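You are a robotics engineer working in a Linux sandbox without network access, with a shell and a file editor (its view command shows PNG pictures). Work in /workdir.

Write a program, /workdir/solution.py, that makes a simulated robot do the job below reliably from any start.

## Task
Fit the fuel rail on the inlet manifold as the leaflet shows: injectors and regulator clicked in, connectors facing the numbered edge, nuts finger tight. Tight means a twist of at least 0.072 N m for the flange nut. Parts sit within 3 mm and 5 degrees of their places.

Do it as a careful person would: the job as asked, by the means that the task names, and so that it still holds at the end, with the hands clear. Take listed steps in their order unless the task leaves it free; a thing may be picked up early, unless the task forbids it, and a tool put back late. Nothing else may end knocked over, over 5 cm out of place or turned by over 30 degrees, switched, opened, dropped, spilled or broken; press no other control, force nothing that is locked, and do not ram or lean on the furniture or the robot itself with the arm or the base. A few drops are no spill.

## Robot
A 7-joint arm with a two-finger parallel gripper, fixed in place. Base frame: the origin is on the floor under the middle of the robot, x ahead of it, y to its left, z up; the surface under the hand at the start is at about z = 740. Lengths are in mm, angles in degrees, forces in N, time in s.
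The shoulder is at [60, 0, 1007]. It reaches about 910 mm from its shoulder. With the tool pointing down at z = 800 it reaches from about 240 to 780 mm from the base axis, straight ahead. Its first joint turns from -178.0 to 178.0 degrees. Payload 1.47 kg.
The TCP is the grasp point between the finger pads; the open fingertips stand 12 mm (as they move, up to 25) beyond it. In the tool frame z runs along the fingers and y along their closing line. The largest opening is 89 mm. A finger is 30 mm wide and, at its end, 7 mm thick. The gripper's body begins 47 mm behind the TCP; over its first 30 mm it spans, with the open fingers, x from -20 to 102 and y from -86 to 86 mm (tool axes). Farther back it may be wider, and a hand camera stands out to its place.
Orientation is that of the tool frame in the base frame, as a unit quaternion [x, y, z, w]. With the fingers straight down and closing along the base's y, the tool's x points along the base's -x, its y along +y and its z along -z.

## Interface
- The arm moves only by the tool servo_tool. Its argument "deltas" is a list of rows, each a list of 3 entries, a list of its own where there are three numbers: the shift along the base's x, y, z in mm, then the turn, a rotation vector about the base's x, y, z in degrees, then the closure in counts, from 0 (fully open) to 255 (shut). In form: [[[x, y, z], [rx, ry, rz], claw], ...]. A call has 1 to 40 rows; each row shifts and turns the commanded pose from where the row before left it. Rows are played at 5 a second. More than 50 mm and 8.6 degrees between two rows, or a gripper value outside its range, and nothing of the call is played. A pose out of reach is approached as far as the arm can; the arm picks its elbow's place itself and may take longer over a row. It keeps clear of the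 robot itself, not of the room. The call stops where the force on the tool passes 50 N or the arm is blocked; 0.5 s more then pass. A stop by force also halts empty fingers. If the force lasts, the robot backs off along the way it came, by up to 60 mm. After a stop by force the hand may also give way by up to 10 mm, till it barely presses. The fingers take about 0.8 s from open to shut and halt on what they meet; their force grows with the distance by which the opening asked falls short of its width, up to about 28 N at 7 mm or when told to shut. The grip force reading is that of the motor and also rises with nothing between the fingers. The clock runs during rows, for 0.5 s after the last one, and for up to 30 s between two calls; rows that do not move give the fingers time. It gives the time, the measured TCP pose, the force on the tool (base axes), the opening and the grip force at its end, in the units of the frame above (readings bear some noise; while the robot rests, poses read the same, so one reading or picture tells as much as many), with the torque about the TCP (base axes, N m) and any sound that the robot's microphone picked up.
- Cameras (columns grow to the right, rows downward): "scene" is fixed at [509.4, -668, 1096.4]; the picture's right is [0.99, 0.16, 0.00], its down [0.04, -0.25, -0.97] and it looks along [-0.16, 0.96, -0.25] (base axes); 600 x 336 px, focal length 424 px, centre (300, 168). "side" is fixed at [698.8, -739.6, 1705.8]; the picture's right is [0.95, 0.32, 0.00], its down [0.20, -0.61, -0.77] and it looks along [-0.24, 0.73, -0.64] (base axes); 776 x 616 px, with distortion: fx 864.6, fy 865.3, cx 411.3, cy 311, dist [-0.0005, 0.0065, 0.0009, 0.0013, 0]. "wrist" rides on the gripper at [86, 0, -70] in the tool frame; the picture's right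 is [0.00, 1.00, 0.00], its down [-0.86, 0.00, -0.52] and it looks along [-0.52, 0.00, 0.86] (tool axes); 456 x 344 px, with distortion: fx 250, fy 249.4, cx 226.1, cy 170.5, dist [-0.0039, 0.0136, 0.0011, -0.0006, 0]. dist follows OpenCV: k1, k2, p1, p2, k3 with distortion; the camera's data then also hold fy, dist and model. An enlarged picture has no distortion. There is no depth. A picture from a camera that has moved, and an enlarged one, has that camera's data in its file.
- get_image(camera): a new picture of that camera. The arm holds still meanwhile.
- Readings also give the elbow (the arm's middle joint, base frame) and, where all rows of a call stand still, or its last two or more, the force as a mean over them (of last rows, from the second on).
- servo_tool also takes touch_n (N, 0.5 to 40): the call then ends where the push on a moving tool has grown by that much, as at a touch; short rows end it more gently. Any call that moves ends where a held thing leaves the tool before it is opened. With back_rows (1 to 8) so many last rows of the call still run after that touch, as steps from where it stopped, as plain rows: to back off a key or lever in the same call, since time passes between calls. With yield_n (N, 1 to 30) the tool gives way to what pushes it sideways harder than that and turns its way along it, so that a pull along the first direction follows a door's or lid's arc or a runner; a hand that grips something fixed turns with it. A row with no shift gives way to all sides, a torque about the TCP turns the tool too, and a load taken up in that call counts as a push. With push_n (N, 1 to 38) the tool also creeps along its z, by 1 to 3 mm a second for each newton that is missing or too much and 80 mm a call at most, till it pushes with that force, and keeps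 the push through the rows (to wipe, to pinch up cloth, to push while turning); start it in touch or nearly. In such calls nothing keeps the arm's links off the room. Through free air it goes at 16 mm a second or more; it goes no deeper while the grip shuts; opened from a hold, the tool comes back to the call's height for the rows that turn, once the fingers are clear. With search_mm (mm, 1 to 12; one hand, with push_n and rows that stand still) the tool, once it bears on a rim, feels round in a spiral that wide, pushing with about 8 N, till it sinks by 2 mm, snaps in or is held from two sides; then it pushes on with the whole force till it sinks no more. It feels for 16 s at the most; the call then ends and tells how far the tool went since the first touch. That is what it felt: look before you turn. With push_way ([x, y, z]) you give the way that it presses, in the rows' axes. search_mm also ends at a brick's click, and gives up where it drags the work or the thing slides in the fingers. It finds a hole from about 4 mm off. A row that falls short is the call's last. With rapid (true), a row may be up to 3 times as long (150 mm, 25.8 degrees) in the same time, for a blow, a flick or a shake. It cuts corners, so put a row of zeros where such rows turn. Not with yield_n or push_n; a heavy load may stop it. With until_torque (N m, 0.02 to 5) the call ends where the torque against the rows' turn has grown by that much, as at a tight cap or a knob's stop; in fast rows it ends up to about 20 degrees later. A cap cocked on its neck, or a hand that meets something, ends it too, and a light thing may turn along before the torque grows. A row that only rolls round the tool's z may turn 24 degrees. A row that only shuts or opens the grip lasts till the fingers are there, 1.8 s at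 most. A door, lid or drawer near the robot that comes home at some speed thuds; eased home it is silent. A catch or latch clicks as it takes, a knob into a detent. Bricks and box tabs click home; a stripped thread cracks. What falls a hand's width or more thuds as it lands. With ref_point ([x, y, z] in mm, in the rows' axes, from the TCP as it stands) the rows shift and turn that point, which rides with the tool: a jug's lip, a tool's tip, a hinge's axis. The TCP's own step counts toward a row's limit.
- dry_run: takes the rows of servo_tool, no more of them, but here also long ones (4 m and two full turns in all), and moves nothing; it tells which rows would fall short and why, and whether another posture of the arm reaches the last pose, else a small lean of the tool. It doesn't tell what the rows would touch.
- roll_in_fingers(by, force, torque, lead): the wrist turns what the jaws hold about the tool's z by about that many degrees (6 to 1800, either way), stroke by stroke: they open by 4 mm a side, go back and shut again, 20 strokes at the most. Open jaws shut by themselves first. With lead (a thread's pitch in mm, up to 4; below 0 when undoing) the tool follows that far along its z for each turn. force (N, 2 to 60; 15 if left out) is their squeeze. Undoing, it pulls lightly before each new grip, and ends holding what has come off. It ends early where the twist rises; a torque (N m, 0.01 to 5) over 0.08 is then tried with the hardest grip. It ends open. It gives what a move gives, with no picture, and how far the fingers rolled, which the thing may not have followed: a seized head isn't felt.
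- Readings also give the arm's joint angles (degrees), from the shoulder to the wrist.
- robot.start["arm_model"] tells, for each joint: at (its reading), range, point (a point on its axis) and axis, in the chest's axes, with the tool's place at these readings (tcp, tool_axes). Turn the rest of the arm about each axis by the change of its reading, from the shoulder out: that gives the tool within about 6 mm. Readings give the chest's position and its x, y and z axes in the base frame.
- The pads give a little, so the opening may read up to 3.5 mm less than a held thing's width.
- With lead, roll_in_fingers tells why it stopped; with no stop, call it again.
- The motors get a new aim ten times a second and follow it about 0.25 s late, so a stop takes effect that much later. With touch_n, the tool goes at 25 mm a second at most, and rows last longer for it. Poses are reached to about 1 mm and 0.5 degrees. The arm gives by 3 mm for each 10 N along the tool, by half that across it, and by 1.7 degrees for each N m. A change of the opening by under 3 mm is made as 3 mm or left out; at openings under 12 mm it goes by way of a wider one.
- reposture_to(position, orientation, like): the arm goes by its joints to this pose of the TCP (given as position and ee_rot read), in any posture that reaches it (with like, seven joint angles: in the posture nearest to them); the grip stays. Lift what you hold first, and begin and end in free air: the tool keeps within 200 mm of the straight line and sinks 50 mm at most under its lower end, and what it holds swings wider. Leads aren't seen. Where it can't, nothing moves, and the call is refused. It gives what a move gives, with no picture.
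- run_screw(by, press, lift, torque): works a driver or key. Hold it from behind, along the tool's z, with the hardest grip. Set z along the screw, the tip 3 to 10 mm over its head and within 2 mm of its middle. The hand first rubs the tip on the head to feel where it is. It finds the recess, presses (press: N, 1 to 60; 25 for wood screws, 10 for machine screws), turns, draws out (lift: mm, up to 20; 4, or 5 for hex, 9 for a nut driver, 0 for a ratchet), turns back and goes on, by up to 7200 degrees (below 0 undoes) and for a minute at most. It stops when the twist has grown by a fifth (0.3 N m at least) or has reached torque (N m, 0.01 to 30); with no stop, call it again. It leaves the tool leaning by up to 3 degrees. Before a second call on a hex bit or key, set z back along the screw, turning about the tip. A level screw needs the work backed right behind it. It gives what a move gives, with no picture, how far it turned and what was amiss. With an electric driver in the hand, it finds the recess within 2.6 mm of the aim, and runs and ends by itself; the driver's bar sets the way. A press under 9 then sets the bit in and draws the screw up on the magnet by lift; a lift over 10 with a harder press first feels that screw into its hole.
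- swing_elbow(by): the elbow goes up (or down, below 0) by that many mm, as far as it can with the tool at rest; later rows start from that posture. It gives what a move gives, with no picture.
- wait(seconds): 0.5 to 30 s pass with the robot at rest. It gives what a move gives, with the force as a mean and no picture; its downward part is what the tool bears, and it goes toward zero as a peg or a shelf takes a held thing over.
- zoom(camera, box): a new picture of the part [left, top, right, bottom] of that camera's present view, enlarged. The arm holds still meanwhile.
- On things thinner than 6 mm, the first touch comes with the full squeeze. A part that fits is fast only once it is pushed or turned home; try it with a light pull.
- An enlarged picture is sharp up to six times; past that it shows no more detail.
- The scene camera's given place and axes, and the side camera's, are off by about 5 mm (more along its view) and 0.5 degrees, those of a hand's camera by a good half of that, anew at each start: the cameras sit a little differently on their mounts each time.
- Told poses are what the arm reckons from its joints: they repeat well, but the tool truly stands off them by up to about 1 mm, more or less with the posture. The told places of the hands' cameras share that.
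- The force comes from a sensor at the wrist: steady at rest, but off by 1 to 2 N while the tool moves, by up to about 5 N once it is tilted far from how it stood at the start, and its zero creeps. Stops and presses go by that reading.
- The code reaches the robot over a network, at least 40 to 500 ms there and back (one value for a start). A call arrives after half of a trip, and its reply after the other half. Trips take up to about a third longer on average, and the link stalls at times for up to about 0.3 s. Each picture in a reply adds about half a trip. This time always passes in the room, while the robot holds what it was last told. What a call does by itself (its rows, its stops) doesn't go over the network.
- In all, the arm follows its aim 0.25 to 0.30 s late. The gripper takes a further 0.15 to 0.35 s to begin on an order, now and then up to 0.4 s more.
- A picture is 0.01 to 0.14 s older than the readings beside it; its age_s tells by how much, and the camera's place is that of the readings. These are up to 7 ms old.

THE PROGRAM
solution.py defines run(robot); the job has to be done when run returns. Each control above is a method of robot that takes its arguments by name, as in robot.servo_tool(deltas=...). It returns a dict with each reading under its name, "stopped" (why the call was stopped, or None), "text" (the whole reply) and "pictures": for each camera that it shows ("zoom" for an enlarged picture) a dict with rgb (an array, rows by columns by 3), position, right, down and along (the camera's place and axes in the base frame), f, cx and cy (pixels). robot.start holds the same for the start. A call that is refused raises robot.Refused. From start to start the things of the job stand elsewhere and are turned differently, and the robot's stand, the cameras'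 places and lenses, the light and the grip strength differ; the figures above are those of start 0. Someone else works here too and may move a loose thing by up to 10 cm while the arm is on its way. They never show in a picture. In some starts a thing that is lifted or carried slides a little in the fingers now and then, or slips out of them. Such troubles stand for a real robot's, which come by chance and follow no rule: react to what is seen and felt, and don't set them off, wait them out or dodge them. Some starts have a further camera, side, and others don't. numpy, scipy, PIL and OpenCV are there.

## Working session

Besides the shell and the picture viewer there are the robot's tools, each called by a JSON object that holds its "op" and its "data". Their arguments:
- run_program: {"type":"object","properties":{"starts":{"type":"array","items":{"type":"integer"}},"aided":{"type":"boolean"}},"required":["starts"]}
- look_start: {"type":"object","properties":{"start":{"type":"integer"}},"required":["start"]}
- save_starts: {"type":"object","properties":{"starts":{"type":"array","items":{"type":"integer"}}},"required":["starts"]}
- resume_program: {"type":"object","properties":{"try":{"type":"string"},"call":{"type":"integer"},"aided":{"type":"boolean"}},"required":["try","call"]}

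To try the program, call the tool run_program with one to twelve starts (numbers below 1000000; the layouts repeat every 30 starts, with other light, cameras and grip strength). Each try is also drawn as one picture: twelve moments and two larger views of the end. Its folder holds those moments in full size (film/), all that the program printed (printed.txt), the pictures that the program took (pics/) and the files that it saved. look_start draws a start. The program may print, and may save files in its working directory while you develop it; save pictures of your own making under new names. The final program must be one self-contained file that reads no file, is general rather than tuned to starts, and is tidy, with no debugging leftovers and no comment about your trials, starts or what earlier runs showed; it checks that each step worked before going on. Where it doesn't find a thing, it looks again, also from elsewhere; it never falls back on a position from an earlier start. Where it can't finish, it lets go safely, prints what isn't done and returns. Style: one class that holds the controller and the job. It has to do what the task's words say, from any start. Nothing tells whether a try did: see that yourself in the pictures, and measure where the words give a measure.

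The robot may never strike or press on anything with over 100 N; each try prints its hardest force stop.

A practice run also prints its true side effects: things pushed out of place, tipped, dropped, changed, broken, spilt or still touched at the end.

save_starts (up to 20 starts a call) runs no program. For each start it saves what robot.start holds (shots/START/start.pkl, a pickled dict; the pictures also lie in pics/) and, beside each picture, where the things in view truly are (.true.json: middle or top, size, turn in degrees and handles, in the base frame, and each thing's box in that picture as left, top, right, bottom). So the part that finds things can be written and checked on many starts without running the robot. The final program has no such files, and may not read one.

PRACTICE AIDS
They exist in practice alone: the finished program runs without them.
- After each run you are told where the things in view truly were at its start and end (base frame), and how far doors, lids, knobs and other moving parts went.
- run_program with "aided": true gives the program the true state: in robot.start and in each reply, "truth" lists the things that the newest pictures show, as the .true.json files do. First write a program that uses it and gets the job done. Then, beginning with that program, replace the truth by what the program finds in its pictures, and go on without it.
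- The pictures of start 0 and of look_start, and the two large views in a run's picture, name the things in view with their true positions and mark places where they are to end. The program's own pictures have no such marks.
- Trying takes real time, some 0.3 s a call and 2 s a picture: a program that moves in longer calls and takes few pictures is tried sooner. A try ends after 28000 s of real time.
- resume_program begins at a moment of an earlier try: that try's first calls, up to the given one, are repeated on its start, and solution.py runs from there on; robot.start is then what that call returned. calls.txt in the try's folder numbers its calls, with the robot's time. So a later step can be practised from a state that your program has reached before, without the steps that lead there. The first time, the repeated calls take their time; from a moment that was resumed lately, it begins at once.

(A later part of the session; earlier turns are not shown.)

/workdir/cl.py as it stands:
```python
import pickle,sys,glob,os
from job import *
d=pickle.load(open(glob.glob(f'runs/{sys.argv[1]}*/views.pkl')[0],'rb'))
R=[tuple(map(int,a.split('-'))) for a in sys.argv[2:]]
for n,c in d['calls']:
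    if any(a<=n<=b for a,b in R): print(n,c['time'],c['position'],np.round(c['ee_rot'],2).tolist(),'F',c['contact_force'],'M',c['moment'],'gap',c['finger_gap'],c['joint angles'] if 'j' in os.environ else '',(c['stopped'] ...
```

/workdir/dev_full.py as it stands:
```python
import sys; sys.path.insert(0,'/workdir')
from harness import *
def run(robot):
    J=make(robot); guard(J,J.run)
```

```bash
cd /workdir && sed -n 1000,1400p job.py
```

```text
            costs += (np.degrees(np.arccos(-rays[:, 2])) / 10) ** 2 / len(sides)
            costs += np.where(self.clearance(stations[-1], self.gap, self.things, True) > 12, 0, np.inf)
        for poses in stations:
            costs = self.rate(poses, self.gap, self.things, costs, most=10)
        if not np.isfinite(costs.min()):
            raise RuntimeError('no place to look from')
        views = []
        for pose in sorted((poses[costs.argmin()] for poses in stations), key=lambda p: norm(p - self.tool)):
            self.travel(pose)
            views.append(self.picture(point, half))
        return views

    def find_ring(self, point, radius, sign=1, reach=4):
        view, = self.look(point, radius + reach + 8)
        return ring(view, point, radius, reach, sign)

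    def find_manifold(self):
        """Sweeps the camera round, first toward the front, until the blue plate is in sight."""
        start = self.bearing(self.tool[:3, 3])
        self.reposture(self.lookout(np.clip(start, -80, 80)))
        self.things, views = [], []
        for swing in (0, 35, 70, -35, 105, -70, 140):
            self.travel(self.lookout(start - np.copysign(1, start) * swing))
            views.append(self.picture())
            self.table = table_colour([view.rgb for view in views])
            for view in views:
                view.maps = classify(view.rgb, self.table)
            for item in self.search('manifold', views, self.shoulder, 850):
                facing = item.pose[:3, 1] @ unit(item.pose[:3, 3] - self.shoulder)
                if item.match > 0.45 and facing > 0.4:
                    item.fixed = True
                    self.manifold, self.things = item, [item]
                    return
        raise RuntimeError('the manifold is not in sight')

    def calibrate(self):
        """Finds how the camera sits on the hand, and the manifold's place, from its bosses and studs."""
        views = []
        for x, yaws in ((-70, (0, 100, 200)), (70, (160, 60, -20))):
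            for yaw in yaws:
                self.travel(self.manifold.pose @ shift(x, -15, 215) @ downward(yaw + 10 * (self.tries % 3)))
                views.append(self.picture())
        first = self.manifold.pose

        def poses(values):
            return shift(*values[:3]) @ turn(*values[3:6]), first @ shift(*values[6:9]) @ turn(z=values[9])

        def misses(values):
            mount, manifold = poses(values)
            pairs = [(apply(inv(told @ mount) @ manifold, mark), ray) for told, mark, ray in sightings]
            return np.concatenate([(local - ray * local[2])[:2] for local, ray in pairs]
                                  + [values / [20, 20, 20, 2, 2, 2, 50, 50, 3, 20]])

        values = np.zeros(10)
        for reach, marks in ((12, [(b, BORE, 1) for b in BOSSES]),
                             (2, [(b, BORE, 1) for b in BOSSES] + [(s, 3, -1) for s in STUDS])):
            sightings = []
            for view, (mark, radius, sign) in product(views, marks):
                centre = ring(view, apply(self.manifold.pose, mark), radius, reach, sign)
                if centre is not None:
                    local = apply(inv(view.pose), centre)
                    sightings.append((view.told, mark, local / local[2]))
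            if len(sightings) < 8:
                raise RuntimeError('the bosses are not in sight')
            result = least_squares(misses, values, loss='soft_l1', f_scale=0.3)
            values = result.x
            self.mount, self.manifold.pose = poses(values)
            for view in views:
                view.pose = view.told @ self.mount
        if np.median(abs(result.fun)) > 0.6:
            raise RuntimeError('the bosses do not match the manifold')

    def survey(self):
        """Looks over the whole table and lists all that lies on it."""
        centre, back = apply(self.manifold.pose, [(0, 0, 0), (0, 160, 0)])
        ahead = self.bearing(centre)
        side = 1 if wrap(self.bearing(self.tool[:3, 3]) - ahead) < 0 else -1
        stations = [(ahead + side * angle, 580, 31) for angle in (-48, -16, 16, 48)]
        stations.insert(2, (self.bearing(back), min(norm((back - self.shoulder)[:2]), 690), 31))
        stations += [(ahead + side * angle, 390, 24) for angle in (42, 0, -42)]
        views, swing = [], (0, 0, 12, -12, 26, -26)[self.tries % 6]
        for bearing, radius, lean in stations:
            bearing = np.clip(bearing + swing, 6 - SWIVEL, SWIVEL - 6)
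            self.travel(self.polar(bearing, radius, 1060) @ downward(bearing, lean))
            views.append(self.picture())
        self.outline_bench(views, centre)
        self.things = [item for item in self.things if item.fixed and item.kind != 'leaflet']
        self.things.append(self.find_leaflet(views))
        self.scan(views, centre)

    def sight_tabs(self, rail, attitude):
        """Measures an upright rail by the holes in its tabs, and tells whether both were found."""
        if rail.pose[2, 2] < 0.98:
            return False
        if rail.pose[2, 3] < TABLE + 5:
            rail.pose = shift(*rail.pose[:2, 3], TABLE) @ turn(z=heading(rail.pose[:3, 0]))
        views = [self.look(apply(rail.pose, tab), 60, attitude, skip=rail)[0] for tab in TABS]
        guess = fit(thing('rail', rail.pose), views, (10, 10, 0.3, 0.3, 0.3, 5))
        holes = [ring(view, apply(guess.pose, tab), 5.15, 3) for view, tab in zip(views, TABS)]
        if holes[0] is None or holes[1] is None:
            return False
        rail.pose = shift(*np.mean(holes, 0)) @ turn(z=heading(holes[1] - holes[0])) @ shift(*-np.mean(TABS, 0))
        return True

    @staticmethod
    def sight_bore(part, views, floor):
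        """Measures a nut or spacer that stands on an end by its bore, and tells whether that was found."""
        for kind, (height, radius) in TINY.items():
            mouths = [ring(view, np.array([*middle(part)[:2], floor + height]), radius, 13) for view in views]
            if all(mouth is not None for mouth in mouths) and norm(mouths[0] - mouths[1]) < 2.5:
                rims = [ring(view, mouth, 8, 1, -1) for view, mouth in zip(views, mouths)]
                flange_up = kind == 'nut' and all(rim is not None and norm(rim - mouth) < 1 for rim, mouth in zip(rims, mouths))
                part.kind, part.pose = kind, shift(*np.mean(mouths, 0)) @ (turn(x=180) if flange_up else shift(z=-height))
                return True
        return False

    def examine(self, part, attitude=None):
        """Measures a loose part closely, and tells whether it is there."""
        self.spread(FULL_GAP)
        centre = middle(part)
        if part.kind != 'rail':
            views = self.look(centre, max(RADIUS[part.kind] + 16, 32), attitude, (-15, 15), part)
        elif not self.tries and not part.moves and self.sight_tabs(part, attitude):
            return True
        else:
            views = [view for x in (-110, 90) for view in self.look(apply(part.pose, (x, 0, 22)), 120, attitude, (-15, 15), part)]
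        supports = [item for item in self.things if item.kind not in PINCHES]
        floors = [TABLE] + [z for z in (TABLE + 8, TABLE + 21)
                            if part.kind != 'rail' and self.room(np.array([[*centre[:2], z]]), 0, supports)[0] < 10]
        if part.kind in TINY and any(self.sight_bore(part, views, floor) for floor in floors):
            return True
        if part.kind in TINY:
            guesses = [on_side(kind, views, centre, floor) for kind, floor in product(TINY, floors)]
            best = max((guess for guess in guesses if guess.score > 1), key=lambda guess: guess.score, default=None)
        else:
            guesses = []
            for floor in floors:
                found = [(norm((middle(item) - centre)[:2]), item) for item in self.search(part.kind, views, centre, RADIUS[part.kind] + 25, floor)
                         if self.believable(item, views)]
                guesses += [item for away, item in sorted(found, key=lambda pair: pair[0])[:1] if away < 20 + 20 * (part.kind == 'rail')]
            best = max(guesses, key=lambda guess: evidence(guess, views), default=None)
        if best is None:
            return False
        if best.kind == 'regulator':
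            reverse = thing(best.kind, best.pose @ shift(z=59.5) @ turn(x=180))
            best = max(best, fit(reverse, views, self.slack(best.kind, 0)), key=lambda guess: evidence(guess, views))
        part.kind, part.pose = best.kind, best.pose
        if part.kind in DEPTHS:
            settle(part, views)
        elif part.kind == 'rail':
            self.sight_tabs(part, attitude)
        return True

    def standing(self, kind, pose, attitude=None):
        """The injector or regulator that stands about at this pose, measured closely, or None."""
        centre = apply(pose, MIDDLE[kind])
        self.spread(FULL_GAP)
        known = [item for item in self.things if item.kind == kind and norm(middle(item) - centre) < 25]
        self.things = [item for item in self.things if all(item is not other for other in known)]
        part = thing(kind, pose, fixed=True)
        self.things.append(part)
        views = self.look(centre, RADIUS[kind] + 16, attitude, (-15, 15), part)
        colours = LOOKS[kind].colours[:1]
        guesses = [fit(thing(kind, pose @ turn(z=yaw)), views, (5, 5, 0.05, 0.01, 0.01, 20), colours=colours)
                   for yaw in range(0, 360, 40 if kind == 'injector' else 360)]
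        part.pose = max(guesses, key=lambda guess: evidence(guess, views)).pose
        leaning = fit(thing(kind, part.pose), views, (5, 5, 2, 5, 5, 20), 4, colours=colours)
        fit(leaning, views, (5, 5, 2, 5, 5, 20), 2.5, colours=colours, sharp=True)
        fit(part, views, (5, 5, 2, 0.01, 0.01, 20), 2.5, colours=colours, sharp=True)
        if leaning.score > part.score + 0.05 and leaning.pose[2, 2] > np.cos(np.radians(10)):
            part.pose, part.score = leaning.pose, leaning.score
        if part.score > 0.7:
            part.pose[2, 3] = pose[2, 3]
            return part
        self.things = self.others(part) + [item for item in known if not item.fixed]
        return None

    # ------------------------------------------------------------ planning grips

    def grips(self, part, up, limit):
        """Ways to take a part, the best first.

        up: the direction that is to point up where it is put. limit: how far the tool may lean from that.
        """
        choices, upright = [], limit == 0
        openings = ((30, 0), (20, 3)) if part.askew else ((14, 0), (7, 5))
        for point, directions, width, cost in PINCHES[part.kind]:
            if width + openings[0][0] > FULL_GAP:
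                continue
            centre = apply(part.pose, point)
            tools, costs = [np.empty((0, 4, 4))], [[]]
            for direction in directions:
                closing = part.pose[:3, :3] @ direction
                skew = 0 if directions is AROUND else np.sort(abs(direction))[1]
                if abs(closing[2]) > (0.3 if directions is AROUND else 0.7) or (upright and skew + abs(up @ closing) > 0.02):
                    continue
                down = -up if upright else unit(closing * closing[2] - UP)
                lean, across, depth = np.array(list(product(
                    [0] if upright else (0, -4, 4, -6, 6, -9, 9, -15, 15, -22, 22, -30, 30, -42, 42, -50, 50, -58, 58),
                    [0] if upright else (0, -5, 5, -9, 9, -12, 12), (2.7, 3.5, 4.5, 6, 9, 13)))).T
                base = frame(np.cross(closing, down), closing, down, centre)
                tools.append(base @ turn(y=lean) @ shift(across, 0, depth - fingertip(width)))
                costs.append(cost + 12 * abs(closing[2]) + 14 * skew + abs(lean) / 30 + abs(across) / 10
                             + 10 * ramp(np.minimum(depth, 15 - abs(across)), 7, 2) + depth / 20)
            tools, costs = np.concatenate(tools), np.concatenate(costs)
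            tilts = np.degrees(np.arccos(np.clip(-tools[:, :3, 2] @ up, -1, 1)))
            tips = [(x, y, fingertip(width)) for x in (-14, 14) for y in (-width / 2 - 7, width / 2 + 7)]
            fine = (tilts < limit + 1) & (apply(tools, tips)[..., 2].min(1) > TABLE + (2.4 if part.kind == 'nut' else 1.8))
            tools, costs = tools[fine], (costs + 6 * ramp(tilts, 35, 60) + np.maximum(tilts - STEEPEST, 0))[fine]
            balls = hand_balls(width)
            costs[self.room(apply(tools, balls[:, :3]), balls[:, 3], [part]).min(1) < -1.9] = np.inf
            for miss in self.misses if len(tools) else ():
                alike = abs(tools[:, :3, 1] @ miss[:3, 1]) * (tools[:, :3, 2] @ miss[:3, 2])
                costs += 10 * (norm((tools - miss)[:, :3, 3], axis=1) < 25) * ramp(alike, 0.85, 1)
            for spare, extra in openings:
                rated = self.rate(tools, width + spare, self.others(part), costs + extra, 200, 'aslant')
                choices += [Record(tool=tools[i], width=width, gap=width + spare, cost=rated[i])
                            for i in np.flatnonzero(np.isfinite(rated))]
        return sorted(choices, key=lambda grip: grip.cost)

    def pair(self, part, places, costs=0.0, limit=61):
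        """The best grip with which the part can also be put at one of these places, or None."""
        best, tried, carry = None, [], places @ inv(part.pose)
        for grip in self.grips(part, carry[0, 2, :3], limit) if len(places) else ():
            if len(tried) == 30 or (best and grip.cost > best.cost - 3):
                break
            if any(norm(spin(grip.tool, other.tool)) < 7 and grip.width == other.width for other in tried):
                continue
            tried.append(grip)
            rated = grip.cost + self.rate(carry @ grip.tool, grip.gap, self.others(part), costs, 10, 'straight')
            if np.isfinite(rated.min()) and (best is None or rated.min() < best.cost):
                best = Record(part=part, grip=grip, place=places[rated.argmin()], cost=rated.min(), aside=False)
        return best

    def free_places(self, part, attitude):
        """Poses in this attitude, but for the yaw, on bare table where the part would be easy to take; and their costs."""
        side, radius, yaw = np.array(list(product(range(-66, 67, 6), range(300, 641, 40), range(0, 360, 30)))).T
        bearing = np.clip(self.bearing(self.manifold.pose[:3, 3]) + side, 15 - SWIVEL, SWIVEL - 15)
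        places = self.polar(bearing, radius, TABLE) @ turn(z=yaw) @ resting(part.kind, frame(*attitude[:3, :3].T))
        balls = part_balls(part.kind)
        points = apply(places, balls[:, :3])
        edges = unit(np.roll(self.bench, -1, 0) - self.bench)
        inward = np.column_stack([-edges[:, 1], edges[:, 0]])
        inside = (points[..., :2] @ inward.T - (self.bench * inward).sum(1)).min((1, 2)) > 75
        wide = self.room(points, balls[:, 3] + (10 if part.kind == 'rail' else 40), self.others(part)).min(1)
        costs = 20 * ramp(wide, 30, 0) + norm(points.mean(1) - middle(part), axis=1) / 100 + abs(radius - 480) / 40
        costs += 10 * ramp(abs(bearing), 65, 85) + 15 * part.moves * ramp(norm(points.mean(1) - middle(part), axis=1), 150, 50)
        if part.kind in DEPTHS:
            costs += 15 * ramp(abs(abs(wrap(heading(places[:, :3, 2]) - bearing)) - 110), 20, 50)
        best = np.argsort(np.where(inside & (wide > 0), costs, np.inf))[:min(150, (inside & (wide > 0)).sum())]
        return places[best], costs[best]

    def lowest_place(self, part, attitude, hold, gap):
        """The best free place for a part with this pose in the tool's frame, as low as the hand gets; and its cost."""
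        places, costs = self.free_places(part, attitude)
        if not len(places):
            raise RuntimeError('no bare spot on the table')
        places = shift(z=max(0, 3 - headroom(places[0] @ inv(hold), gap))) @ places
        costs = self.rate(places @ inv(hold), gap, self.others(part), costs, 10, 'straight')
        return places[costs.argmin()], costs.min()

    def plan_aside(self, part):
        """How to lay a part where it is easy to take; an injector or the regulator flat on its side, if that can be."""
        attitudes = [part.pose]
        if part.kind in DEPTHS:
            roll = -heading(-part.pose[2, :2])
            attitudes.insert(0, turn(y=90) @ turn(z=180 * round(roll / 180) if part.kind == 'injector' else roll))
        for attitude in attitudes:
            plan = self.pair(part, *self.free_places(part, attitude))
            if plan:
                plan.aside, plan.cost = True, plan.cost / 2 + 45 + 30 * part.moves
                return plan
        return None

    def plan_askew(self, part):
        """How to lay aside an injector that can only be taken askew, so that the closing fingers turn it."""
        centre, plans = middle(part), []
        for yaw in (20, -20):
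            turned = thing(part.kind, shift(*centre) @ turn(z=yaw) @ shift(*-centre) @ part.pose)
            turned.askew = True
            plan = self.plan_aside(turned)
            if plan:
                plan.part, plan.place = part, plan.place @ inv(turned.pose) @ part.pose
                plans.append(plan)
        return min(plans, key=lambda plan: plan.cost, default=None)

    def plan_righting(self, part):
        """How to turn a part that fell over back up, as far as the hand can lean, and lay it aside.

        A rail on its back is first turned onto its side.
        """
        options, top, steepest, topples = [], Z, STEEPEST, 180
        if part.kind == 'rail':
            top, steepest, topples = (Y, 52, 42) if part.pose[2, 2] < -0.5 else (Z, 52, 12)
        for grip in self.grips(part, part.pose[:3, :3] @ top, 180):
            hold = inv(grip.tool) @ part.pose
            up = hold[:3, :3] @ top
            lean = np.degrees(np.arccos(np.clip(-up[2], -1, 1)))
            if lean > steepest + topples:
                continue
            attitude = turn(x=180) @ turn(*min(lean, steepest) * unit(np.cross(Z, up))) @ frame(*hold[:3, :3].T)
            rest = resting(part.kind, attitude)
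            fall = apply(rest, MIDDLE[part.kind])[2] + max(0, -headroom(shift(z=TABLE) @ rest @ inv(hold), grip.gap))
            options.append((grip.cost + (fall - 10) * (2 if part.kind == 'rail' else 0.5), grip, attitude, hold))
        for cost, grip, attitude, hold in sorted(options, key=lambda option: option[0])[:12]:
            place, strain = self.lowest_place(part, attitude, hold, grip.gap)
            if np.isfinite(strain):
                return Record(part=part, grip=grip, place=place, cost=45 + (cost + strain) / 4, aside=True)
        return None

    def plan(self, part, places):
        """How to bring a part to one of the places: at once, or by first laying it aside."""
        plan = self.pair(part, places, limit=61 if part.kind in DEPTHS else 0)
        if plan and plan.cost < 45:
            return plan
        fallen = part.kind not in DEPTHS and part.pose[2, 2] < 0.9
        detour = (fallen and self.plan_righting(part)) or self.plan_aside(part)
        if not plan and not detour and part.kind == 'injector':
            return self.plan_askew(part)
        return min(filter(None, (plan, detour)), key=lambda p: p.cost, default=None)

    def plan_here(self, part, places):
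        """How to take a part that stands in a hole or on a stud from above, for one of the places."""
        plan = self.pair(part, places, limit=0) or (self.pair(part, places, limit=31) if part.kind in DEPTHS else None)
        if plan is None:
            raise RuntimeError(f'the {part.kind} cannot be taken where it stands')
        return plan

    # ------------------------------------------------------------ handling

    def reach(self, part, grip):
        """Brings the open fingers around a part, and returns the shift that leads back out."""
        out = self.way_out(grip.tool[None], grip.gap, self.others(part), True)[0][0]
        self.spread(grip.gap)
        self.travel(shift(*out) @ grip.tool)
        stopped = self.follow([shift(*22 * unit(out)) @ grip.tool], step=10, touch_n=5)
        if not stopped or norm((grip.tool - self.tool)[:3, 3]) < 25:
            self.follow([grip.tool], step=3, touch_n=4)
        if norm((grip.tool - self.tool)[:3, 3]) > 2.5:
            self.back_out(grip, out, 'the fingers met something beside the part')
        return out

    def back_out(self, grip, out, why):
        self.misses.append(grip.tool)
        self.set_gap(grip.gap)
        self.follow([shift(*out) @ grip.tool], step=10)
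        raise RuntimeError(why)

    def take(self, part, grip):
        """Grips a part, and returns the shift that leads back out."""
        out = self.reach(part, grip)
        self.set_gap(0)
        if abs(self.gap - grip.width) > 3:
            self.back_out(grip, out, f'the fingers missed the {part.kind}')
        offset = apply(inv(grip.tool), self.tool[:3, 3]) * [1, 0, 1]
        self.held = Record(kind=part.kind, grip=shift(*-offset) @ inv(grip.tool) @ part.pose, home=part.pose,
                           width=self.gap, opening=grip.gap, firm=True)
        self.things = self.others(part)
        return out

    def tool_for(self, place):
        return place @ inv(self.held.grip)

    def release(self, fixed=False):
        """Lets go and leaves upward; if one finger lies under the part, first back along the fingers."""
        held, self.held = self.held, None
        item = thing(held.kind, self.tool @ held.grip, fixed)
        self.things.append(item)
        if abs(self.tool[2, 1]) > 0.75:
            self.set_gap(held.width + 7)
            self.move_by(-45 * self.tool[:3, 2])
        else:
            self.set_gap(held.opening)
        self.rise(45)
        return item

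    def put_down(self, place):
        goal = self.tool_for(place)
        self.travel(shift(z=45) @ goal)
        spare = min(headroom(goal, self.gap), headroom(goal, self.held.opening))
        self.follow([shift(z=-np.clip(spare, 2, 15)) @ goal], step=2.5, touch_n=3)
        return self.release()

    def insert(self, place, depth):
        """Lowers the held part by depth into or onto its place, and feels round where it meets the rim."""
        goal = self.tool_for(place)
        self.travel(shift(z=depth + 14) @ goal)
        self.clicked = False
        if not self.follow([shift(z=-6) @ goal], step=2.5, touch_n=3):
            raise RuntimeError(f'the {self.held.kind} passed by its place')
        caught = max(3, depth - 8)
        for feel in ({'yield_n': 1.5}, {'search_mm': 5}, {'yield_n': 1.5}, None):
            off = (self.tool - goal)[:3, 3]
            if off[2] > depth + 3 or norm(off[:2]) > 4:
                break
            if off[2] < (3 if feel else caught):
                return
            if off[2] < caught and 'search_mm' in feel:
                self.play(jiggle() + STILL * 4, push_n=9, push_way=[0, 0, -1])
            elif feel:
                self.play(STILL * 14, push_n=6, push_way=[0, 0, -1], **feel)
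```

```bash
cd /workdir && sed -n 1400,1740p job.py
```

```text
                self.play(STILL * 14, push_n=6, push_way=[0, 0, -1], **feel)
        raise RuntimeError(f'the {self.held.kind} did not go into its place')

    def choose(self, kind, places):
        """Finds a part, measures it closely and plans how to bring it to one of the places."""
        for _ in range(8):
            plans = filter(None, [self.plan(part, places) for part in self.all_of(kind)])
            plan = min(plans, key=lambda p: p.cost + 2 * p.part.doubt, default=None)
            unsure = [item for item in self.things if item.doubt and (item.kind == kind or {item.kind, kind} == set(TINY))]
            if plan is None and not unsure:
                break
            part = plan.part if plan else min(unsure, key=lambda item: item.doubt)
            self.mirages.append(middle(part))
            if self.examine(part, plan.grip.tool if plan and not plan.aside and self.tries % 3 < 2 else None):
                self.mirages.pop()
                part.doubt = 0
                plan = self.plan(part, places) if part.kind == kind else None
                if plan:
                    return plan
            else:
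                self.things = self.others(part)
                if part.doubt < 10:
                    raise RuntimeError(f'the {part.kind} is not where it was seen')
        raise RuntimeError(f'no {kind} can be taken')

    def pick_up(self, plan):
        """Picks up a part, and lays it aside if that is the plan."""
        out = self.take(plan.part, plan.grip)
        self.move_by(out)
        if plan.aside:
            self.put_down(plan.place).moves = plan.part.moves + 1

    def fetch(self, kind, places):
        """Picks up a part in a grip that serves for one of the places, and returns that place."""
        for _ in range(4):
            plan = self.choose(kind, places)
            self.pick_up(plan)
            if not plan.aside:
                return plan.place
        raise RuntimeError(f'the {kind} does not come to lie where it can be taken')

    def clear_block(self, block):
        """Lays aside the injectors that lie on the block."""
        for part in self.all_of('injector'):
            if self.room(middle(part)[None], 0, [block])[0] < 25 and self.examine(part):
                plan = apply(part.pose, CORNERS[part.kind])[:, 2].min() > TABLE + 10 and self.plan_aside(part)
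                if plan:
                    self.pick_up(plan)

    def clear_front(self):
        """Lays aside the nuts and the regulator where the fitted rail would be in the hand's way."""
        for part in self.all_of('nut') + self.all_of('spacer') + self.all_of('regulator'):
            near = self.room(middle(part)[None], RADIUS[part.kind], [self.manifold])[0] < 28
            if near and part.doubt < 20 and self.examine(part):
                self.things.append(thing('rail', self.on_manifold(RAIL_SEAT), fixed=True))
                easy = any(grip.cost < 28 for grip in self.grips(part, UP, 61))
                self.things.pop()
                plan = not easy and self.plan_aside(part)
                if plan:
                    self.pick_up(plan)

    def block_places(self, block, seat):
        """The poses of an injector in the block's free holes from which it can be taken from above, and one that stands there."""
        view, = self.look(middle(block) + 11 * UP, RADIUS[block.kind] * 0.8, skip=block)
        guesses = apply(block.pose, HOLES)
        holes = [ring(view, guess, BORE, 12) for guess in guesses]
        free = np.array([hole is not None for hole in holes])
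        if free.sum() < 2:
            raise RuntimeError('the holes of the injector block are not in sight')
        mouths = np.array([hole for hole in holes if hole is not None])
        self.things = [item for item in self.things if not (item.fixed and item.kind == 'injector' and item.pose[2, 3] < TABLE + 20)]
        tips = guesses[~free] + (mouths - guesses[free]).mean(0) - DEPTHS['injector'] * UP
        parts = [self.standing('injector', shift(*tip)) for tip in tips]
        if self.tries:
            self.clear_block(block)
        places = np.concatenate([shift(*mouth - DEPTHS['injector'] * UP) @ turn(z=np.arange(0, 360, 15)) for mouth in mouths])
        farther = shift(*20 * unit((places[:, :3, 3] - self.shoulder) * [1, 1, 0]).T) @ places
        usable = np.zeros(len(places), bool)
        for hold in shift(z=50) @ downward(np.array([90, -90])):
            strain = self.solve(farther @ hold)[1] + self.solve(seat[None] @ hold)[1]
            usable |= np.isfinite(self.rate(places @ hold, 35, self.things, strain, len(places), 'straight'))
        return places[usable], next(filter(None, parts), None)

    def stand_up(self, kind, seats):
        """Stands a part in its seat, however turned, or an injector in the block if that serves. Returns its pose."""
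        places = seats[0] @ turn(z=np.arange(-120, 121, 15)) if kind == 'injector' else seats
        for block in self.all_of('injector block') if kind == 'injector' and self.tries % 6 != 5 else ():
            holes, part = self.block_places(block, seats[0])
            if part:
                return part.pose
            places = holes if len(holes) else places
        place = self.fetch(kind, places)
        self.insert(place, DEPTHS[kind])
        part = self.release(fixed=True)
        part.pose = shift(*place[:3, 3]) @ turn(z=heading(part.pose[:3, 0]))
        return part.pose

    def press(self, force):
        """Pushes straight down and eases off."""
        self.play(STILL * 20, push_n=force, push_way=[0, 0, -1], yield_n=4)
        self.lower(-12, 5)

    def click_in(self):
        """Presses the held part home and lets go. It is fast if it clicked or resists a light pull."""
        if not self.clicked:
            self.press(21)
        resists = self.lower(-4, 6)
        if not resists:
            self.lower(10, 3)
        self.release(fixed=True)
        return self.clicked or resists

    def thumb_in(self, part):
        """Presses on a part's top with the shut fingers, harder than a grip can, and tells whether it clicked."""
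        top = apply(part.pose, (0, 0, CORNERS[part.kind][:, 2].max()))
        poses = shift(*top + fingertip(0) * UP) @ downward(np.arange(0, 360, 15))
        self.spread(0)
        thumb = poses[self.rate(poses, 0, self.others(part)).argmin()]
        self.travel(shift(z=20) @ thumb)
        self.follow([shift(z=-12) @ thumb], step=2, touch_n=3)
        self.press(32)
        self.rise(30)
        return self.clicked

    # ------------------------------------------------------------ the job

    def on_manifold(self, point, yaws=0.0):
        return self.manifold.pose @ shift(*point) @ turn(z=yaws)

    def plug_in(self, kind, mouth, yaws):
        """Clicks an injector or the regulator into the hole with this mouth, turned to one of the yaws."""
        hole, fast, pressed = self.find_ring(mouth, BORE), False, False
        seats = shift(*(mouth if hole is None else hole) - DEPTHS[kind] * UP) @ turn(z=yaws)
        pose = seats[0]
        if hole is not None or not self.standing(kind, pose):
            self.replace(kind, apply(pose, MIDDLE[kind]), None)
            pose = self.stand_up(kind, seats)
        for _ in range(6):
            part = self.standing(kind, pose, self.tool if fast else None)
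            if part is None:
                raise RuntimeError(f'the {kind} does not stand where it was put')
            seated = norm((part.pose - seats[0])[:3, 3]) < 10
            error = wrap(yaws[0] - heading(part.pose[:3, 0])) if len(yaws) == 1 else 0.0
            if pressed and abs(error) < 3.2:
                if fast:
                    return
                fast = pressed = self.thumb_in(part)
                continue
            plan = self.plan_here(part, seats)
            self.take(part, plan.grip)
            if seated and not pressed and abs(error) < 10:
                self.clicked = False
                pose = shift(*part.pose[:3, 3]) @ turn(z=heading(part.pose[:3, 0]) + error)
                self.follow([self.tool_for(pose)], until_torque=0.4)
            else:
                self.rise(35)
                self.insert(plan.place, DEPTHS[kind])
                pose = plan.place
            fast, pressed = self.click_in(), True
        raise RuntimeError(f'the {kind} is not clicked in straight')

    def fit_injector(self, boss):
        self.plug_in('injector', apply(self.manifold.pose, boss), [heading(self.manifold.pose[:3, 0])])

    def stud_top(self, stud):
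        top = self.find_ring(apply(self.manifold.pose, stud), 3, -1, 3)
        if top is None:
            raise RuntimeError('a stud is not in sight')
        return top

    def replace(self, kind, point, item):
        """Puts the item, if there is one, in the list instead of the things of its kind at this point."""
        self.things = [other for other in self.things if other.kind != kind or norm(middle(other) - point) > 25]
        self.things += [item] if item else []
        return item

    def spacer_on(self, stud):
        """The spacer on a stud, known by the mouth of its bore, or None."""
        mouth = apply(self.manifold.pose, (*stud[:2], SPACER_TOP))
        self.spread(FULL_GAP)
        found = any(ring(view, mouth, TINY['spacer'][1], 2) is not None for view in self.look(mouth, 25, sides=(-15, 15)))
        return self.replace('spacer', mouth, thing('spacer', shift(*mouth - 20 * UP), fixed=True) if found else None)

    def fit_spacer(self, stud):
        if not self.spacer_on(stud):
            length = stud[2] - POST_TOP
            self.insert(self.fetch('spacer', shift(*self.stud_top(stud) - length * UP) @ ANY_YAW), length)
            self.release(fixed=True)
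            if not self.spacer_on(stud):
                raise RuntimeError('the spacer is not on its stud')

    def rail_on(self, seat):
        """The rail on the manifold, measured closely at its tabs, or None."""
        self.spread(FULL_GAP)
        rail, views = thing('rail', shift(z=8) @ seat, fixed=True), []
        self.replace('rail', middle(rail), rail)
        for tab in TABS:
            views += self.look(apply(seat, tab * [1, 0.5, 1]), 50, sides=(-15, 15), skip=rail)
        fit(rail, views, (10, 10, 20, 20, 10, 10), reach=10)
        self.things = self.others(rail)
        return self.replace('rail', middle(rail), rail if rail.score > 0.45 else None)

    def fit_rail(self):
        seat = self.on_manifold(RAIL_SEAT)
        rail = self.rail_on(seat) if self.tries else None
        for _ in range(3):
            if rail:
                off = apply(rail.pose, TABS) - apply(seat, TABS)
                if abs(off[:, :2]).max() < 2.5 and off[:, 2].max() < 2.5:
                    return
                self.take(rail, self.plan_here(rail, seat[None]).grip)
                self.rise(35)
            else:
                if self.tries < 4:
                    self.clear_front()
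                self.fetch('rail', seat[None])
            self.insert(seat, STUDS[0][2] - SPACER_TOP)
            self.press(15)
            self.release(fixed=True)
            rail = self.rail_on(seat)
            if rail is None:
                break
        raise RuntimeError('the rail does not sit on the spacers')

    def nut_on(self, stud):
        """The nut on a stud, measured closely, or None if the red tab shows round the stud."""
        point = apply(self.manifold.pose, (*stud[:2], TAB_TOP + PILOT / 2))
        self.spread(FULL_GAP)
        views = self.look(point + 5 * UP, 25, sides=(-15, 15))
        bare = np.mean([sample(view.maps['red'], view, point + 7.2 * AROUND) for view in views])
        nut = fit(thing('nut', shift(*point), fixed=True), views, (2, 2, 8, 0.01, 0.01, 0.01), 4, colours=['grey'])
        return self.replace('nut', point, nut if bare < 0.4 else None)

    def run_down(self, nut, travel):
        """Rolls a nut down its thread by at most this travel, and tells whether it came finger tight."""
        grip = self.plan_here(nut, nut.pose[None]).grip
        self.reach(nut, grip)
        left, stopped = 360 * travel / PITCH, None
        while left > 0 and not stopped:
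            stopped = self.note(self.robot.roll_in_fingers(by=min(1800, left + 10), force=15, torque=TWIST, lead=PITCH))
            left -= max(self.reply['fingers rolled'], 100)
        self.set_gap(0)
        tight = self.play([(0 * UP, -1.5 * UP)] * 14 + STILL, until_torque=TWIST)
        tight = 'torque' in str(tight) and self.gap > 11
        self.set_gap(grip.gap)
        self.rise(40)
        return tight

    def fit_nut(self, stud):
        nut = self.nut_on(stud)
        if not nut:
            self.insert(self.fetch('nut', shift(*self.stud_top(stud) - PILOT * UP) @ ANY_YAW), PILOT)
            self.release(fixed=True)
            nut = self.nut_on(stud)
        tight = False
        for _ in range(4):
            if not nut:
                break
            height = (inv(self.manifold.pose) @ nut.pose)[2, 3] - TAB_TOP
            if tight and height < 3:
                return
            tight = self.run_down(nut, np.clip(height + 1.5, 1.5, 9.5))
            nut = self.nut_on(stud)
        raise RuntimeError('the nut is not tight on its stud')

    def fit_regulator(self):
        rail, = self.all_of('rail', fixed=True)
        self.plug_in('regulator', apply(rail.pose, SOCKET), np.arange(0, 360, 15))

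    def let_go(self):
        """Lays what the hand holds on the bare table, and brings the hand clear."""
        if self.held:
            self.held.firm = False
        self.play(STILL * 4)
        if self.held and self.gap > 3:
            self.rise(30)
            attitude = self.held.home
            if self.held.kind in DEPTHS and attitude[2, 2] > 0.9:
                attitude = turn(*50 * (attitude @ inv(self.held.grip))[:3, 1]) @ attitude
            part = thing(self.held.kind, self.tool @ self.held.grip)
            self.put_down(self.lowest_place(part, attitude, self.held.grip, self.held.opening)[0])
        else:
            self.held = None
            self.set_gap(self.gap + 10)
            self.rise(40 if self.tool[2, 3] < 1000 else 0)
        self.spread(FULL_GAP)

    def take_stock(self):
        """Frees the hand and finds where everything is."""
        if self.bench is None:
            self.find_manifold()
            self.calibrate()
        else:
            self.let_go()
        self.survey()

    def attempt(self, step, *arguments):
        """Runs a step, and takes stock anew whenever it goes wrong. Tells whether it worked in the end."""
        for self.tries in range(12):
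            try:
                if self.tries or self.bench is None:
                    self.take_stock()
                step(*arguments)
                self.slipped_at = None
                return True
            except self.troubles as trouble:
                print(f'Trying again: {trouble}.')
        return False

    def withdraw(self):
        """Leaves the hand empty and high over the table."""
        for _ in range(3):
            try:
                self.let_go()
                self.travel(self.lookout(self.bearing(self.tool[:3, 3])))
                return
            except self.troubles as trouble:
                print(f'The hand is not clear yet: {trouble}.')

    def run(self):
        steps = [(f'injector {number}', self.fit_injector, boss) for number, boss in enumerate(BOSSES, 1)]
        steps += [(f'spacer {number}', self.fit_spacer, stud) for number, stud in enumerate(STUDS, 1)]
        steps += [('rail', self.fit_rail)]
        steps += [(f'nut {number}', self.fit_nut, stud) for number, stud in enumerate(STUDS, 1)]
        steps += [('regulator', self.fit_regulator)]
        while steps and self.attempt(*steps[0][1:]):
            steps.pop(0)
        self.withdraw()
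        print('Not fitted: ' + ', '.join(name for name, *_ in steps) + '.' if steps else 'All parts are fitted.')


def run(robot):
    FuelRailJob(robot).run()
```

```bash
cd /workdir && cp dev_full.py solution.py && sed -n '395,534p' runs/046_start169/calls.txt | awk '{printf "%s:%s:%s ", $1,$2,substr($4,1,5)}'; echo; cat runs/046_start169/printed.txt | head -30; ls runs/046_start169/pics | tail -60 | tr '\n' ' '
```

```text
395:923.3:servo 396:923.5:zoom 397:924.6:servo 398:927.2:servo 399:927.4:zoom 400:929.5:servo 401:929.8:zoom 402:935.7:servo 403:944.1:servo 404:947.4:servo 405:950.3:servo 406:951.3:servo 407:953.4:servo 408:955.0:servo 409:956.6:servo 410:958.0:servo 411:959.7:servo 412:967.0:servo 413:967.2:zoom 414:970.8:servo 415:971.0:zoom 416:973.9:servo 417:974.1:zoom 418:976.8:servo 419:978.3:repos 420:978.5:zoom 421:982.0:servo 422:983.5:repos 423:983.7:zoom 424:986.4:servo 425:986.6:zoom 426:989.8:servo 427:990.0:zoom 428:993.1:servo 429:993.3:zoom 430:1003.1:servo 431:1007.2:servo 432:1007.4:zoom 433:1009.4:servo 434:1010.4:swing 435:1010.6:zoom 436:1013.3:servo 437:1013.5:zoom 438:1015.5:servo 439:1015.7:zoom 440:1016.9:servo 441:1020.4:servo 442:1021.5:swing 443:1021.7:zoom 444:1023.8:servo 445:1024.9:swing 446:1025.1:zoom 447:1031.1:servo 448:1038.9:servo 449:1041.5:servo 450:1044.4:servo 451:1045.4:servo 452:1047.5:servo 453:1049.1:servo 454:1050.5:servo 455:1051.6:servo 456:1053.5:servo 457:1061.3:servo 458:1061.5:zoom 459:1065.1:servo 460:1065.3:zoom 461:1068.0:servo 462:1069.5:repos 463:1069.7:zoom 464:1072.4:servo 465:1072.6:zoom 466:1075.3:servo 467:1076.6:repos 468:1076.8:zoom 469:1079.4:servo 470:1079.6:zoom 471:1082.6:servo 472:1082.8:zoom 473:1085.9:servo 474:1086.1:zoom 475:1095.7:servo 476:1099.5:servo 477:1099.7:zoom 478:1101.6:servo 479:1101.8:zoom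 480:1104.5:servo 481:1104.7:zoom 482:1106.6:servo 483:1106.9:zoom 484:1108.0:servo 485:1111.8:servo 486:1112.0:zoom 487:1114.1:servo 488:1114.3:zoom 489:1120.5:servo 490:1128.3:servo 491:1130.8:servo 492:1133.8:servo 493:1137.7:servo 494:1139.6:servo 495:1140.9:servo 496:1142.4:servo 497:1148.2:servo 498:1150.3:servo 499:1152.4:servo 500:1158.2:servo 501:1159.1:servo 502:1161.2:servo 503:1167.0:servo 504:1168.1:servo 505:1169.9:servo 506:1176.1:servo 507:1177.7:servo 508:1180.0:servo 509:1181.5:servo 510:1187.7:servo 511:1189.3:servo 512:1191.8:servo 513:1193.4:servo 514:1194.9:servo 515:1199.5:servo 516:1204.1:servo 517:1211.0:servo 518:1214.2:servo 519:1217.9:servo 520:1222.1:servo 521:1225.4:servo 522:1229.0:servo 523:1232.7:servo 524:1236.0:servo 525:1239.6:servo 526:1243.3:servo 527:1246.6:servo 528:1250.2:servo 529:1253.9:servo 530:1257.7:servo 531:1261.4:servo 532:1265.1:servo 533:1268.3:servo 
Trying again: the fingers met something beside the part.
Trying again: the injector did not go into its place.
Trying again: the fingers met something beside the part.
Trying again: the fingers met something beside the part.
Trying again: the fingers missed the nut.
Trying again: no clear way for the hand.
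Trying again: no clear way for the hand.
Trying again: it found no way there; nothing moved.
Trying again: stopped on the way: stopped in row 8: the arm was blocked (hand on something outside); the commanded pose is now the measured one.
Trying again: stopped on the way: stopped in row 9: the arm was blocked (hand on something outside); the commanded pose is now the measured one.
Trying again: stopped on the way out: stopped in row 2: the force on the tool passed its limit at 103 N (the readings are from after the stop); the commanded pose is now the measured one.
Trying again: stopped on the way out: stopped in row 1: the force on the tool passed its limit at 103 N (the readings are from after the stop); the commanded pose is now the measured one.
Trying again: stopped on the way out: stopped in row 1: the force on the tool passed its limit at 102 N (the readings are from after the stop); the commanded pose is now the measured one.
Trying again: stopped on the way out: stopped in row 1: the force on the tool passed its limit at 104 N (the readings are from after the stop); the commanded pose is now the measured one.
The hand is not clear yet: stopped on the way out: stopped in row 1: the force on the tool passed its limit at 105 N (the readings are from after the stop); the commanded pose is now the measured one.
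The hand is not clear yet: stopped on the way out: stopped in row 1: the force on the tool passed its limit at 105 N (the readings are from after the stop); the commanded pose is now the measured one.
The hand is not clear yet: stopped on the way out: stopped in row 1: the force on the tool passed its limit at 104 N (the readings are from after the stop); the commanded pose is now the measured one.
Not fitted: rail, nut 1, nut 2, regulator.
449_zoom.json 449_zoom.png 451_zoom.json 451_zoom.png 464_zoom.json 464_zoom.png 466_zoom.json 466_zoom.png 468_zoom.json 468_zoom.png 471_zoom.json 471_zoom.png 474_zoom.json 474_zoom.png 477_zoom.json 477_zoom.png 479_zoom.json 479_zoom.png 481_zoom.json 481_zoom.png 484_zoom.json 484_zoom.png 487_zoom.json 487_zoom.png 489_zoom.json 489_zoom.png 491_zoom.json 491_zoom.png 495_zoom.json 495_zoom.png 498_zoom.json 498_zoom.png 511_zoom.json 511_zoom.png 513_zoom.json 513_zoom.png 516_zoom.json 516_zoom.png 518_zoom.json 518_zoom.png 521_zoom.json 521_zoom.png 523_zoom.json 523_zoom.png 525_zoom.json 525_zoom.png 527_zoom.json 527_zoom.png 531_zoom.json 531_zoom.png 533_zoom.json 533_zoom.png 535_zoom.json 535_zoom.png 537_zoom.json 537_zoom.png 540_zoom.json 540_zoom.png 542_zoom.json 542_zoom.png 
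```

{"op": "run_program", "data": {"starts": [169,166], "aided": true}}

```text
start 169: the program ran to its end; ended at 2998 s after 1262 calls; force stops 0; side effects: none; picture: runs/047_start169/film.png
truly, at the start (base frame, mm): fuel rail middle [396.0, 230.0, 762.0], turned 145.0 degrees; rail spacer middle [625.0, 23.0, 750.0], turned 154.0 degrees; rail spacer middle [628.0, 148.0, 750.0], turned -146.0 degrees; fuel injector middle [77.0, 523.0, 750.0], turned -90.0 degrees; fuel injector middle [91.0, 665.0, 750.0], turned 118.0 degrees; fuel injector middle [109.0, 430.0, 750.0], turned -65.0 degrees; fuel injector middle [228.0, 503.0, 750.0], turned 65.0 degrees; pressure regulator middle [739.0, 311.0, 761.0], turned -44.0 degrees; flange nut middle [658.0, 214.0, 745.0], turned -103.0 degrees; flange nut middle [606.0, 406.0, 745.0], turned -69.0 degrees
truly, at the end (base frame, mm): fuel rail middle [441.0, 389.0, 850.0], turned -45.0 degrees; rail spacer middle [530.0, 323.0, 843.0], turned -174.0 degrees; rail spacer middle [394.0, 459.0, 843.0], turned -113.0 degrees; fuel injector middle [468.0, 329.0, 806.0], turned -45.0 degrees; fuel injector middle [400.0, 397.0, 806.0], turned -45.0 degrees; fuel injector middle [332.0, 465.0, 806.0], turned -44.0 degrees; fuel injector middle [535.0, 261.0, 806.0], turned -46.0 degrees; pressure regulator middle [739.0, 311.0, 761.0], turned -44.0 degrees; flange nut middle [394.0, 459.0, 864.0], turned -117.0 degrees; injector block middle [194.0, 593.0, 751.0], turned -24.0 degrees
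97 injector did not go into its place.; 390 fingers missed nut.; 532 no nut can be taken.; 582 no nut can be taken.; 640 no nut can be taken.; 705 no nut can be taken.; 773 no nut can be taken.; 846 no nut can be taken.; 922 no nut can be taken.; 995 no nut can be taken.; 1071 no nut can be taken.; 1145 no nut can be taken.; 1180 no place to look from.; 1257 no nut can be taken.; 1262 Not fitted: nut 2, regulator.; real 1868 calls 1262 pics 388 cpu 568

start 166: the program ran to its end; ended at 1605 s after 571 calls; force stops 0; side effects: none; picture: runs/047_start166/film.png
truly, at the start (base frame, mm): fuel rail middle [350.0, -71.0, 762.0], turned -85.0 degrees; rail spacer middle [516.0, -590.0, 750.0], turned 119.0 degrees; rail spacer middle [400.0, -496.0, 750.0], turned -76.0 degrees; fuel injector middle [538.0, 134.0, 750.0], turned 88.0 degrees; fuel injector middle [561.0, 298.0, 750.0], turned -160.0 degrees; fuel injector middle [429.0, 200.0, 750.0], turned 23.0 degrees; fuel injector middle [465.0, 114.0, 750.0], turned -11.0 degrees; pressure regulator middle [297.0, -386.0, 761.0], turned 128.0 degrees; flange nut middle [279.0, -279.0, 745.0], turned 49.0 degrees; flange nut middle [262.0, -516.0, 745.0], turned 153.0 degrees
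truly, at the end (base frame, mm): fuel rail middle [487.0, -136.0, 850.0], turned -90.0 degrees; rail spacer middle [502.0, -246.0, 843.0], turned 82.0 degrees; rail spacer middle [502.0, -54.0, 843.0], turned -20.0 degrees; fuel injector middle [463.0, -294.0, 806.0], turned -90.0 degrees; fuel injector middle [463.0, -102.0, 806.0], turned -90.0 degrees; fuel injector middle [463.0, -198.0, 806.0], turned -90.0 degrees; fuel injector middle [463.0, -6.0, 806.0], turned -91.0 degrees; pressure regulator middle [471.0, -318.0, 892.0], turned 101.0 degrees; flange nut middle [503.0, -246.0, 864.0], turned 43.0 degrees; flange nut middle [503.0, -54.0, 864.0], turned 179.0 degrees; regulator block middle [550.0, -480.0, 751.0], turned -90.0 degrees
327 spacer slipped.; 571 All parts are fitted.; real 1058 calls 571 pics 116 cpu 162
```

```bash
cd /workdir && cp job_v9.py solution.py && cat lg.sh; ./lg.sh 047_start169 365 535 220; j=1 python3 cl.py 047_start169 383-394
```

```text
#!/bin/bash
# lg.sh RUN from to [width]
awk -v a=$2 -v b=$3 '/^\[/{n=substr($1,2)+0} n>=a&&n<=b' runs/$1/log.txt | grep -v "^  \|^Traceback\|^$" | sed 's/ [0-9]*s\]/]/; s/\.0\b//g; s/, /,/g; s/ m0.00 s1.00//; s/stopped in row//' | cut -c1-${4:-170}
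[368] take spacer gap 17.6 w 19 cost 2.4 z [0,0,-1] err [-0.2,-1.1,0.2]
[378] spacer_on True
[378] >> fit_rail
[383] examine True nut@[606,405.2,745] ax[0,0,1] yaw0 T[0,0.8,0] y-69 t0
[388]    !  1: the held thing left the tool; the commande None [] [614.4,416.8,773.1] F [0.1,0.1,2] gap 0
[390] Trying again: the fingers missed the nut.
[411] survey inj1 reg0 rai2 reg2 nut2 nut1 spa268(27) spa570(29) spa129(31)
[411] >> fit_rail
[420] rail_on None
[425] examine True nut@[608.1,389.2,745] ax[0,0,1] yaw0 T[0.9,0.8,0] y-141 t0
[439] examine True rail@[405.7,241.8,761.4] ax[0,0,1] yaw145.4 m0.76 s0.83 T[-0.5,1.4,0.6] y145 t0
[439] choose cost 6.1 aside False
[444] take rail gap 22.8 w 22 cost 5.1 z [-0,-0,-1] err [-0,-0.2,0.3]
[461] rail_on [[0.1,0.4,-2.3],[-0.2,0,-0.6]]
[461] >> fit_nut [-96.5,32.2,133.5]
[466] nut_on None
[468] find_ring [0.5,-0.6,0]
[473] examine True nut@[658,213.4,745] ax[0,0,1] yaw0 T[0,0.6,0] y-103 t0
[473] choose cost 8.4 aside False
[478] take nut gap 14.8 w 13.8 cost 6.7 z [0,0,-1] err [-0.2,-0.1,0.3]
[489] nut_on [0.7,0.2,8.1]
[496]    ! the twist at the wrist rose to the torque asked for None [] [394.7,459.3,884.5] F [-0.2,-0.1,-0.1] gap 23.1
[498]    !  2: the torque grew by the amount asked; the c None [] [394.8,459.3,884.4] F [0.5,0.2,0.1] gap 13.3
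[500] run_down True
[505] nut_on [0.8,0,0.8]
[505] >> fit_nut [96.5,32.2,133.5]
[510] nut_on None
[512] find_ring [-0.1,0.2,0]
[517] examine True nut@[608.5,389,745] ax[0,0,1] yaw0 T[0.5,1,0] y-141 t0
[522] examine False spacer@[230.2,246.5,750] ax[0,0,1] yaw0 T[163.8,212.5,93] y-113 t0
[527] examine False spacer@[699.7,-221.5,750] ax[0,0,1] yaw0 T[-169.7,544.5,93] y-174 t0
[532] examine False spacer@[651.7,281,750] ax[0,0,1] yaw0 T[-121.7,42,93] y-174 t0
[532] Trying again: no nut can be taken.
384 906.2 [607.0, 329.8, 913.4] [0.95, 0.32, -0.0, 0.0] F [0.0, 0.3, 0.0] M [-0.02, -0.01, 0.0] gap 28.3 [26.0, 36.6, 7.5, 74.6, -5.0, 69.3, -3.0]  
385 914.2 [616.2, 415.0, 828.8] [-0.38, 0.92, -0.02, -0.05] F [0.3, 0.1, -0.2] M [0.01, 0.03, 0.0] gap 28.3 [40.8, 73.0, -18.2, 24.3, 16.5, 89.8, 168.5]  
386 916.7 [616.2, 415.6, 791.8] [-0.38, 0.92, -0.02, -0.05] F [-0.1, 0.2, 0.0] M [-0.01, -0.02, 0.0] gap 28.3 [42.2, 72.9, -18.6, 30.8, 16.6, 84.0, 167.5]  
387 919.4 [615.7, 416.0, 771.3] [-0.38, 0.92, -0.02, -0.05] F [4.5, 3.3, -0.9] M [-0.13, 0.18, -0.18] gap 28.3 [42.9, 72.4, -18.6, 35.2, 17.2, 80.0, 167.7] stopped in row 9: the force on the tool chang 
388 920.9 [614.4, 416.8, 773.1] [-0.38, 0.92, -0.02, -0.05] F [0.1, 0.1, 2.0] M [-0.04, 0.05, 0.0] gap 0.0 [43.4, 71.7, -18.7, 36.3, 17.0, 79.6, 167.5] stopped in row 1: the held thing left the too 
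389 922.5 [614.3, 416.9, 773.6] [-0.38, 0.92, -0.02, -0.05] F [0.0, 0.7, 1.4] M [-0.03, 0.0, -0.01] gap 27.9 [43.4, 71.7, -18.7, 36.4, 16.9, 79.6, 167.5]  
390 924.6 [616.4, 415.0, 827.0] [-0.38, 0.92, -0.02, -0.05] F [0.0, 0.0, -0.2] M [0.01, 0.01, 0.0] gap 27.9 [41.4, 71.8, -18.4, 26.8, 16.2, 88.5, 168.4]  
391 926.2 [616.4, 415.0, 827.3] [-0.38, 0.92, -0.02, -0.05] F [0.0, 0.2, -0.3] M [-0.01, 0.0, 0.0] gap 27.9 [41.4, 71.8, -18.4, 26.9, 16.2, 88.5, 168.4]  
392 927.6 [616.4, 415.0, 827.3] [-0.38, 0.92, -0.02, -0.05] F [0.1, 0.1, -0.2] M [0.01, 0.02, 0.0] gap 38.0 [41.4, 71.8, -18.4, 26.9, 16.2, 88.5, 168.4]  
393 929.0 [615.2, 414.2, 853.7] [-0.38, 0.92, -0.02, -0.05] F [0.3, 0.1, 0.0] M [0.02, 0.03, 0.0] gap 38.0 [40.2, 70.9, -15.7, 23.9, 14.0, 91.6, 169.1]  
394 931.0 [615.2, 414.3, 853.9] [-0.38, 0.92, -0.02, -0.05] F [0.3, 0.0, -0.1] M [0.01, 0.03, 0.0] gap 88.8 [40.2, 70.8, -15.7, 23.9, 14.0, 91.6, 169.1]  
```

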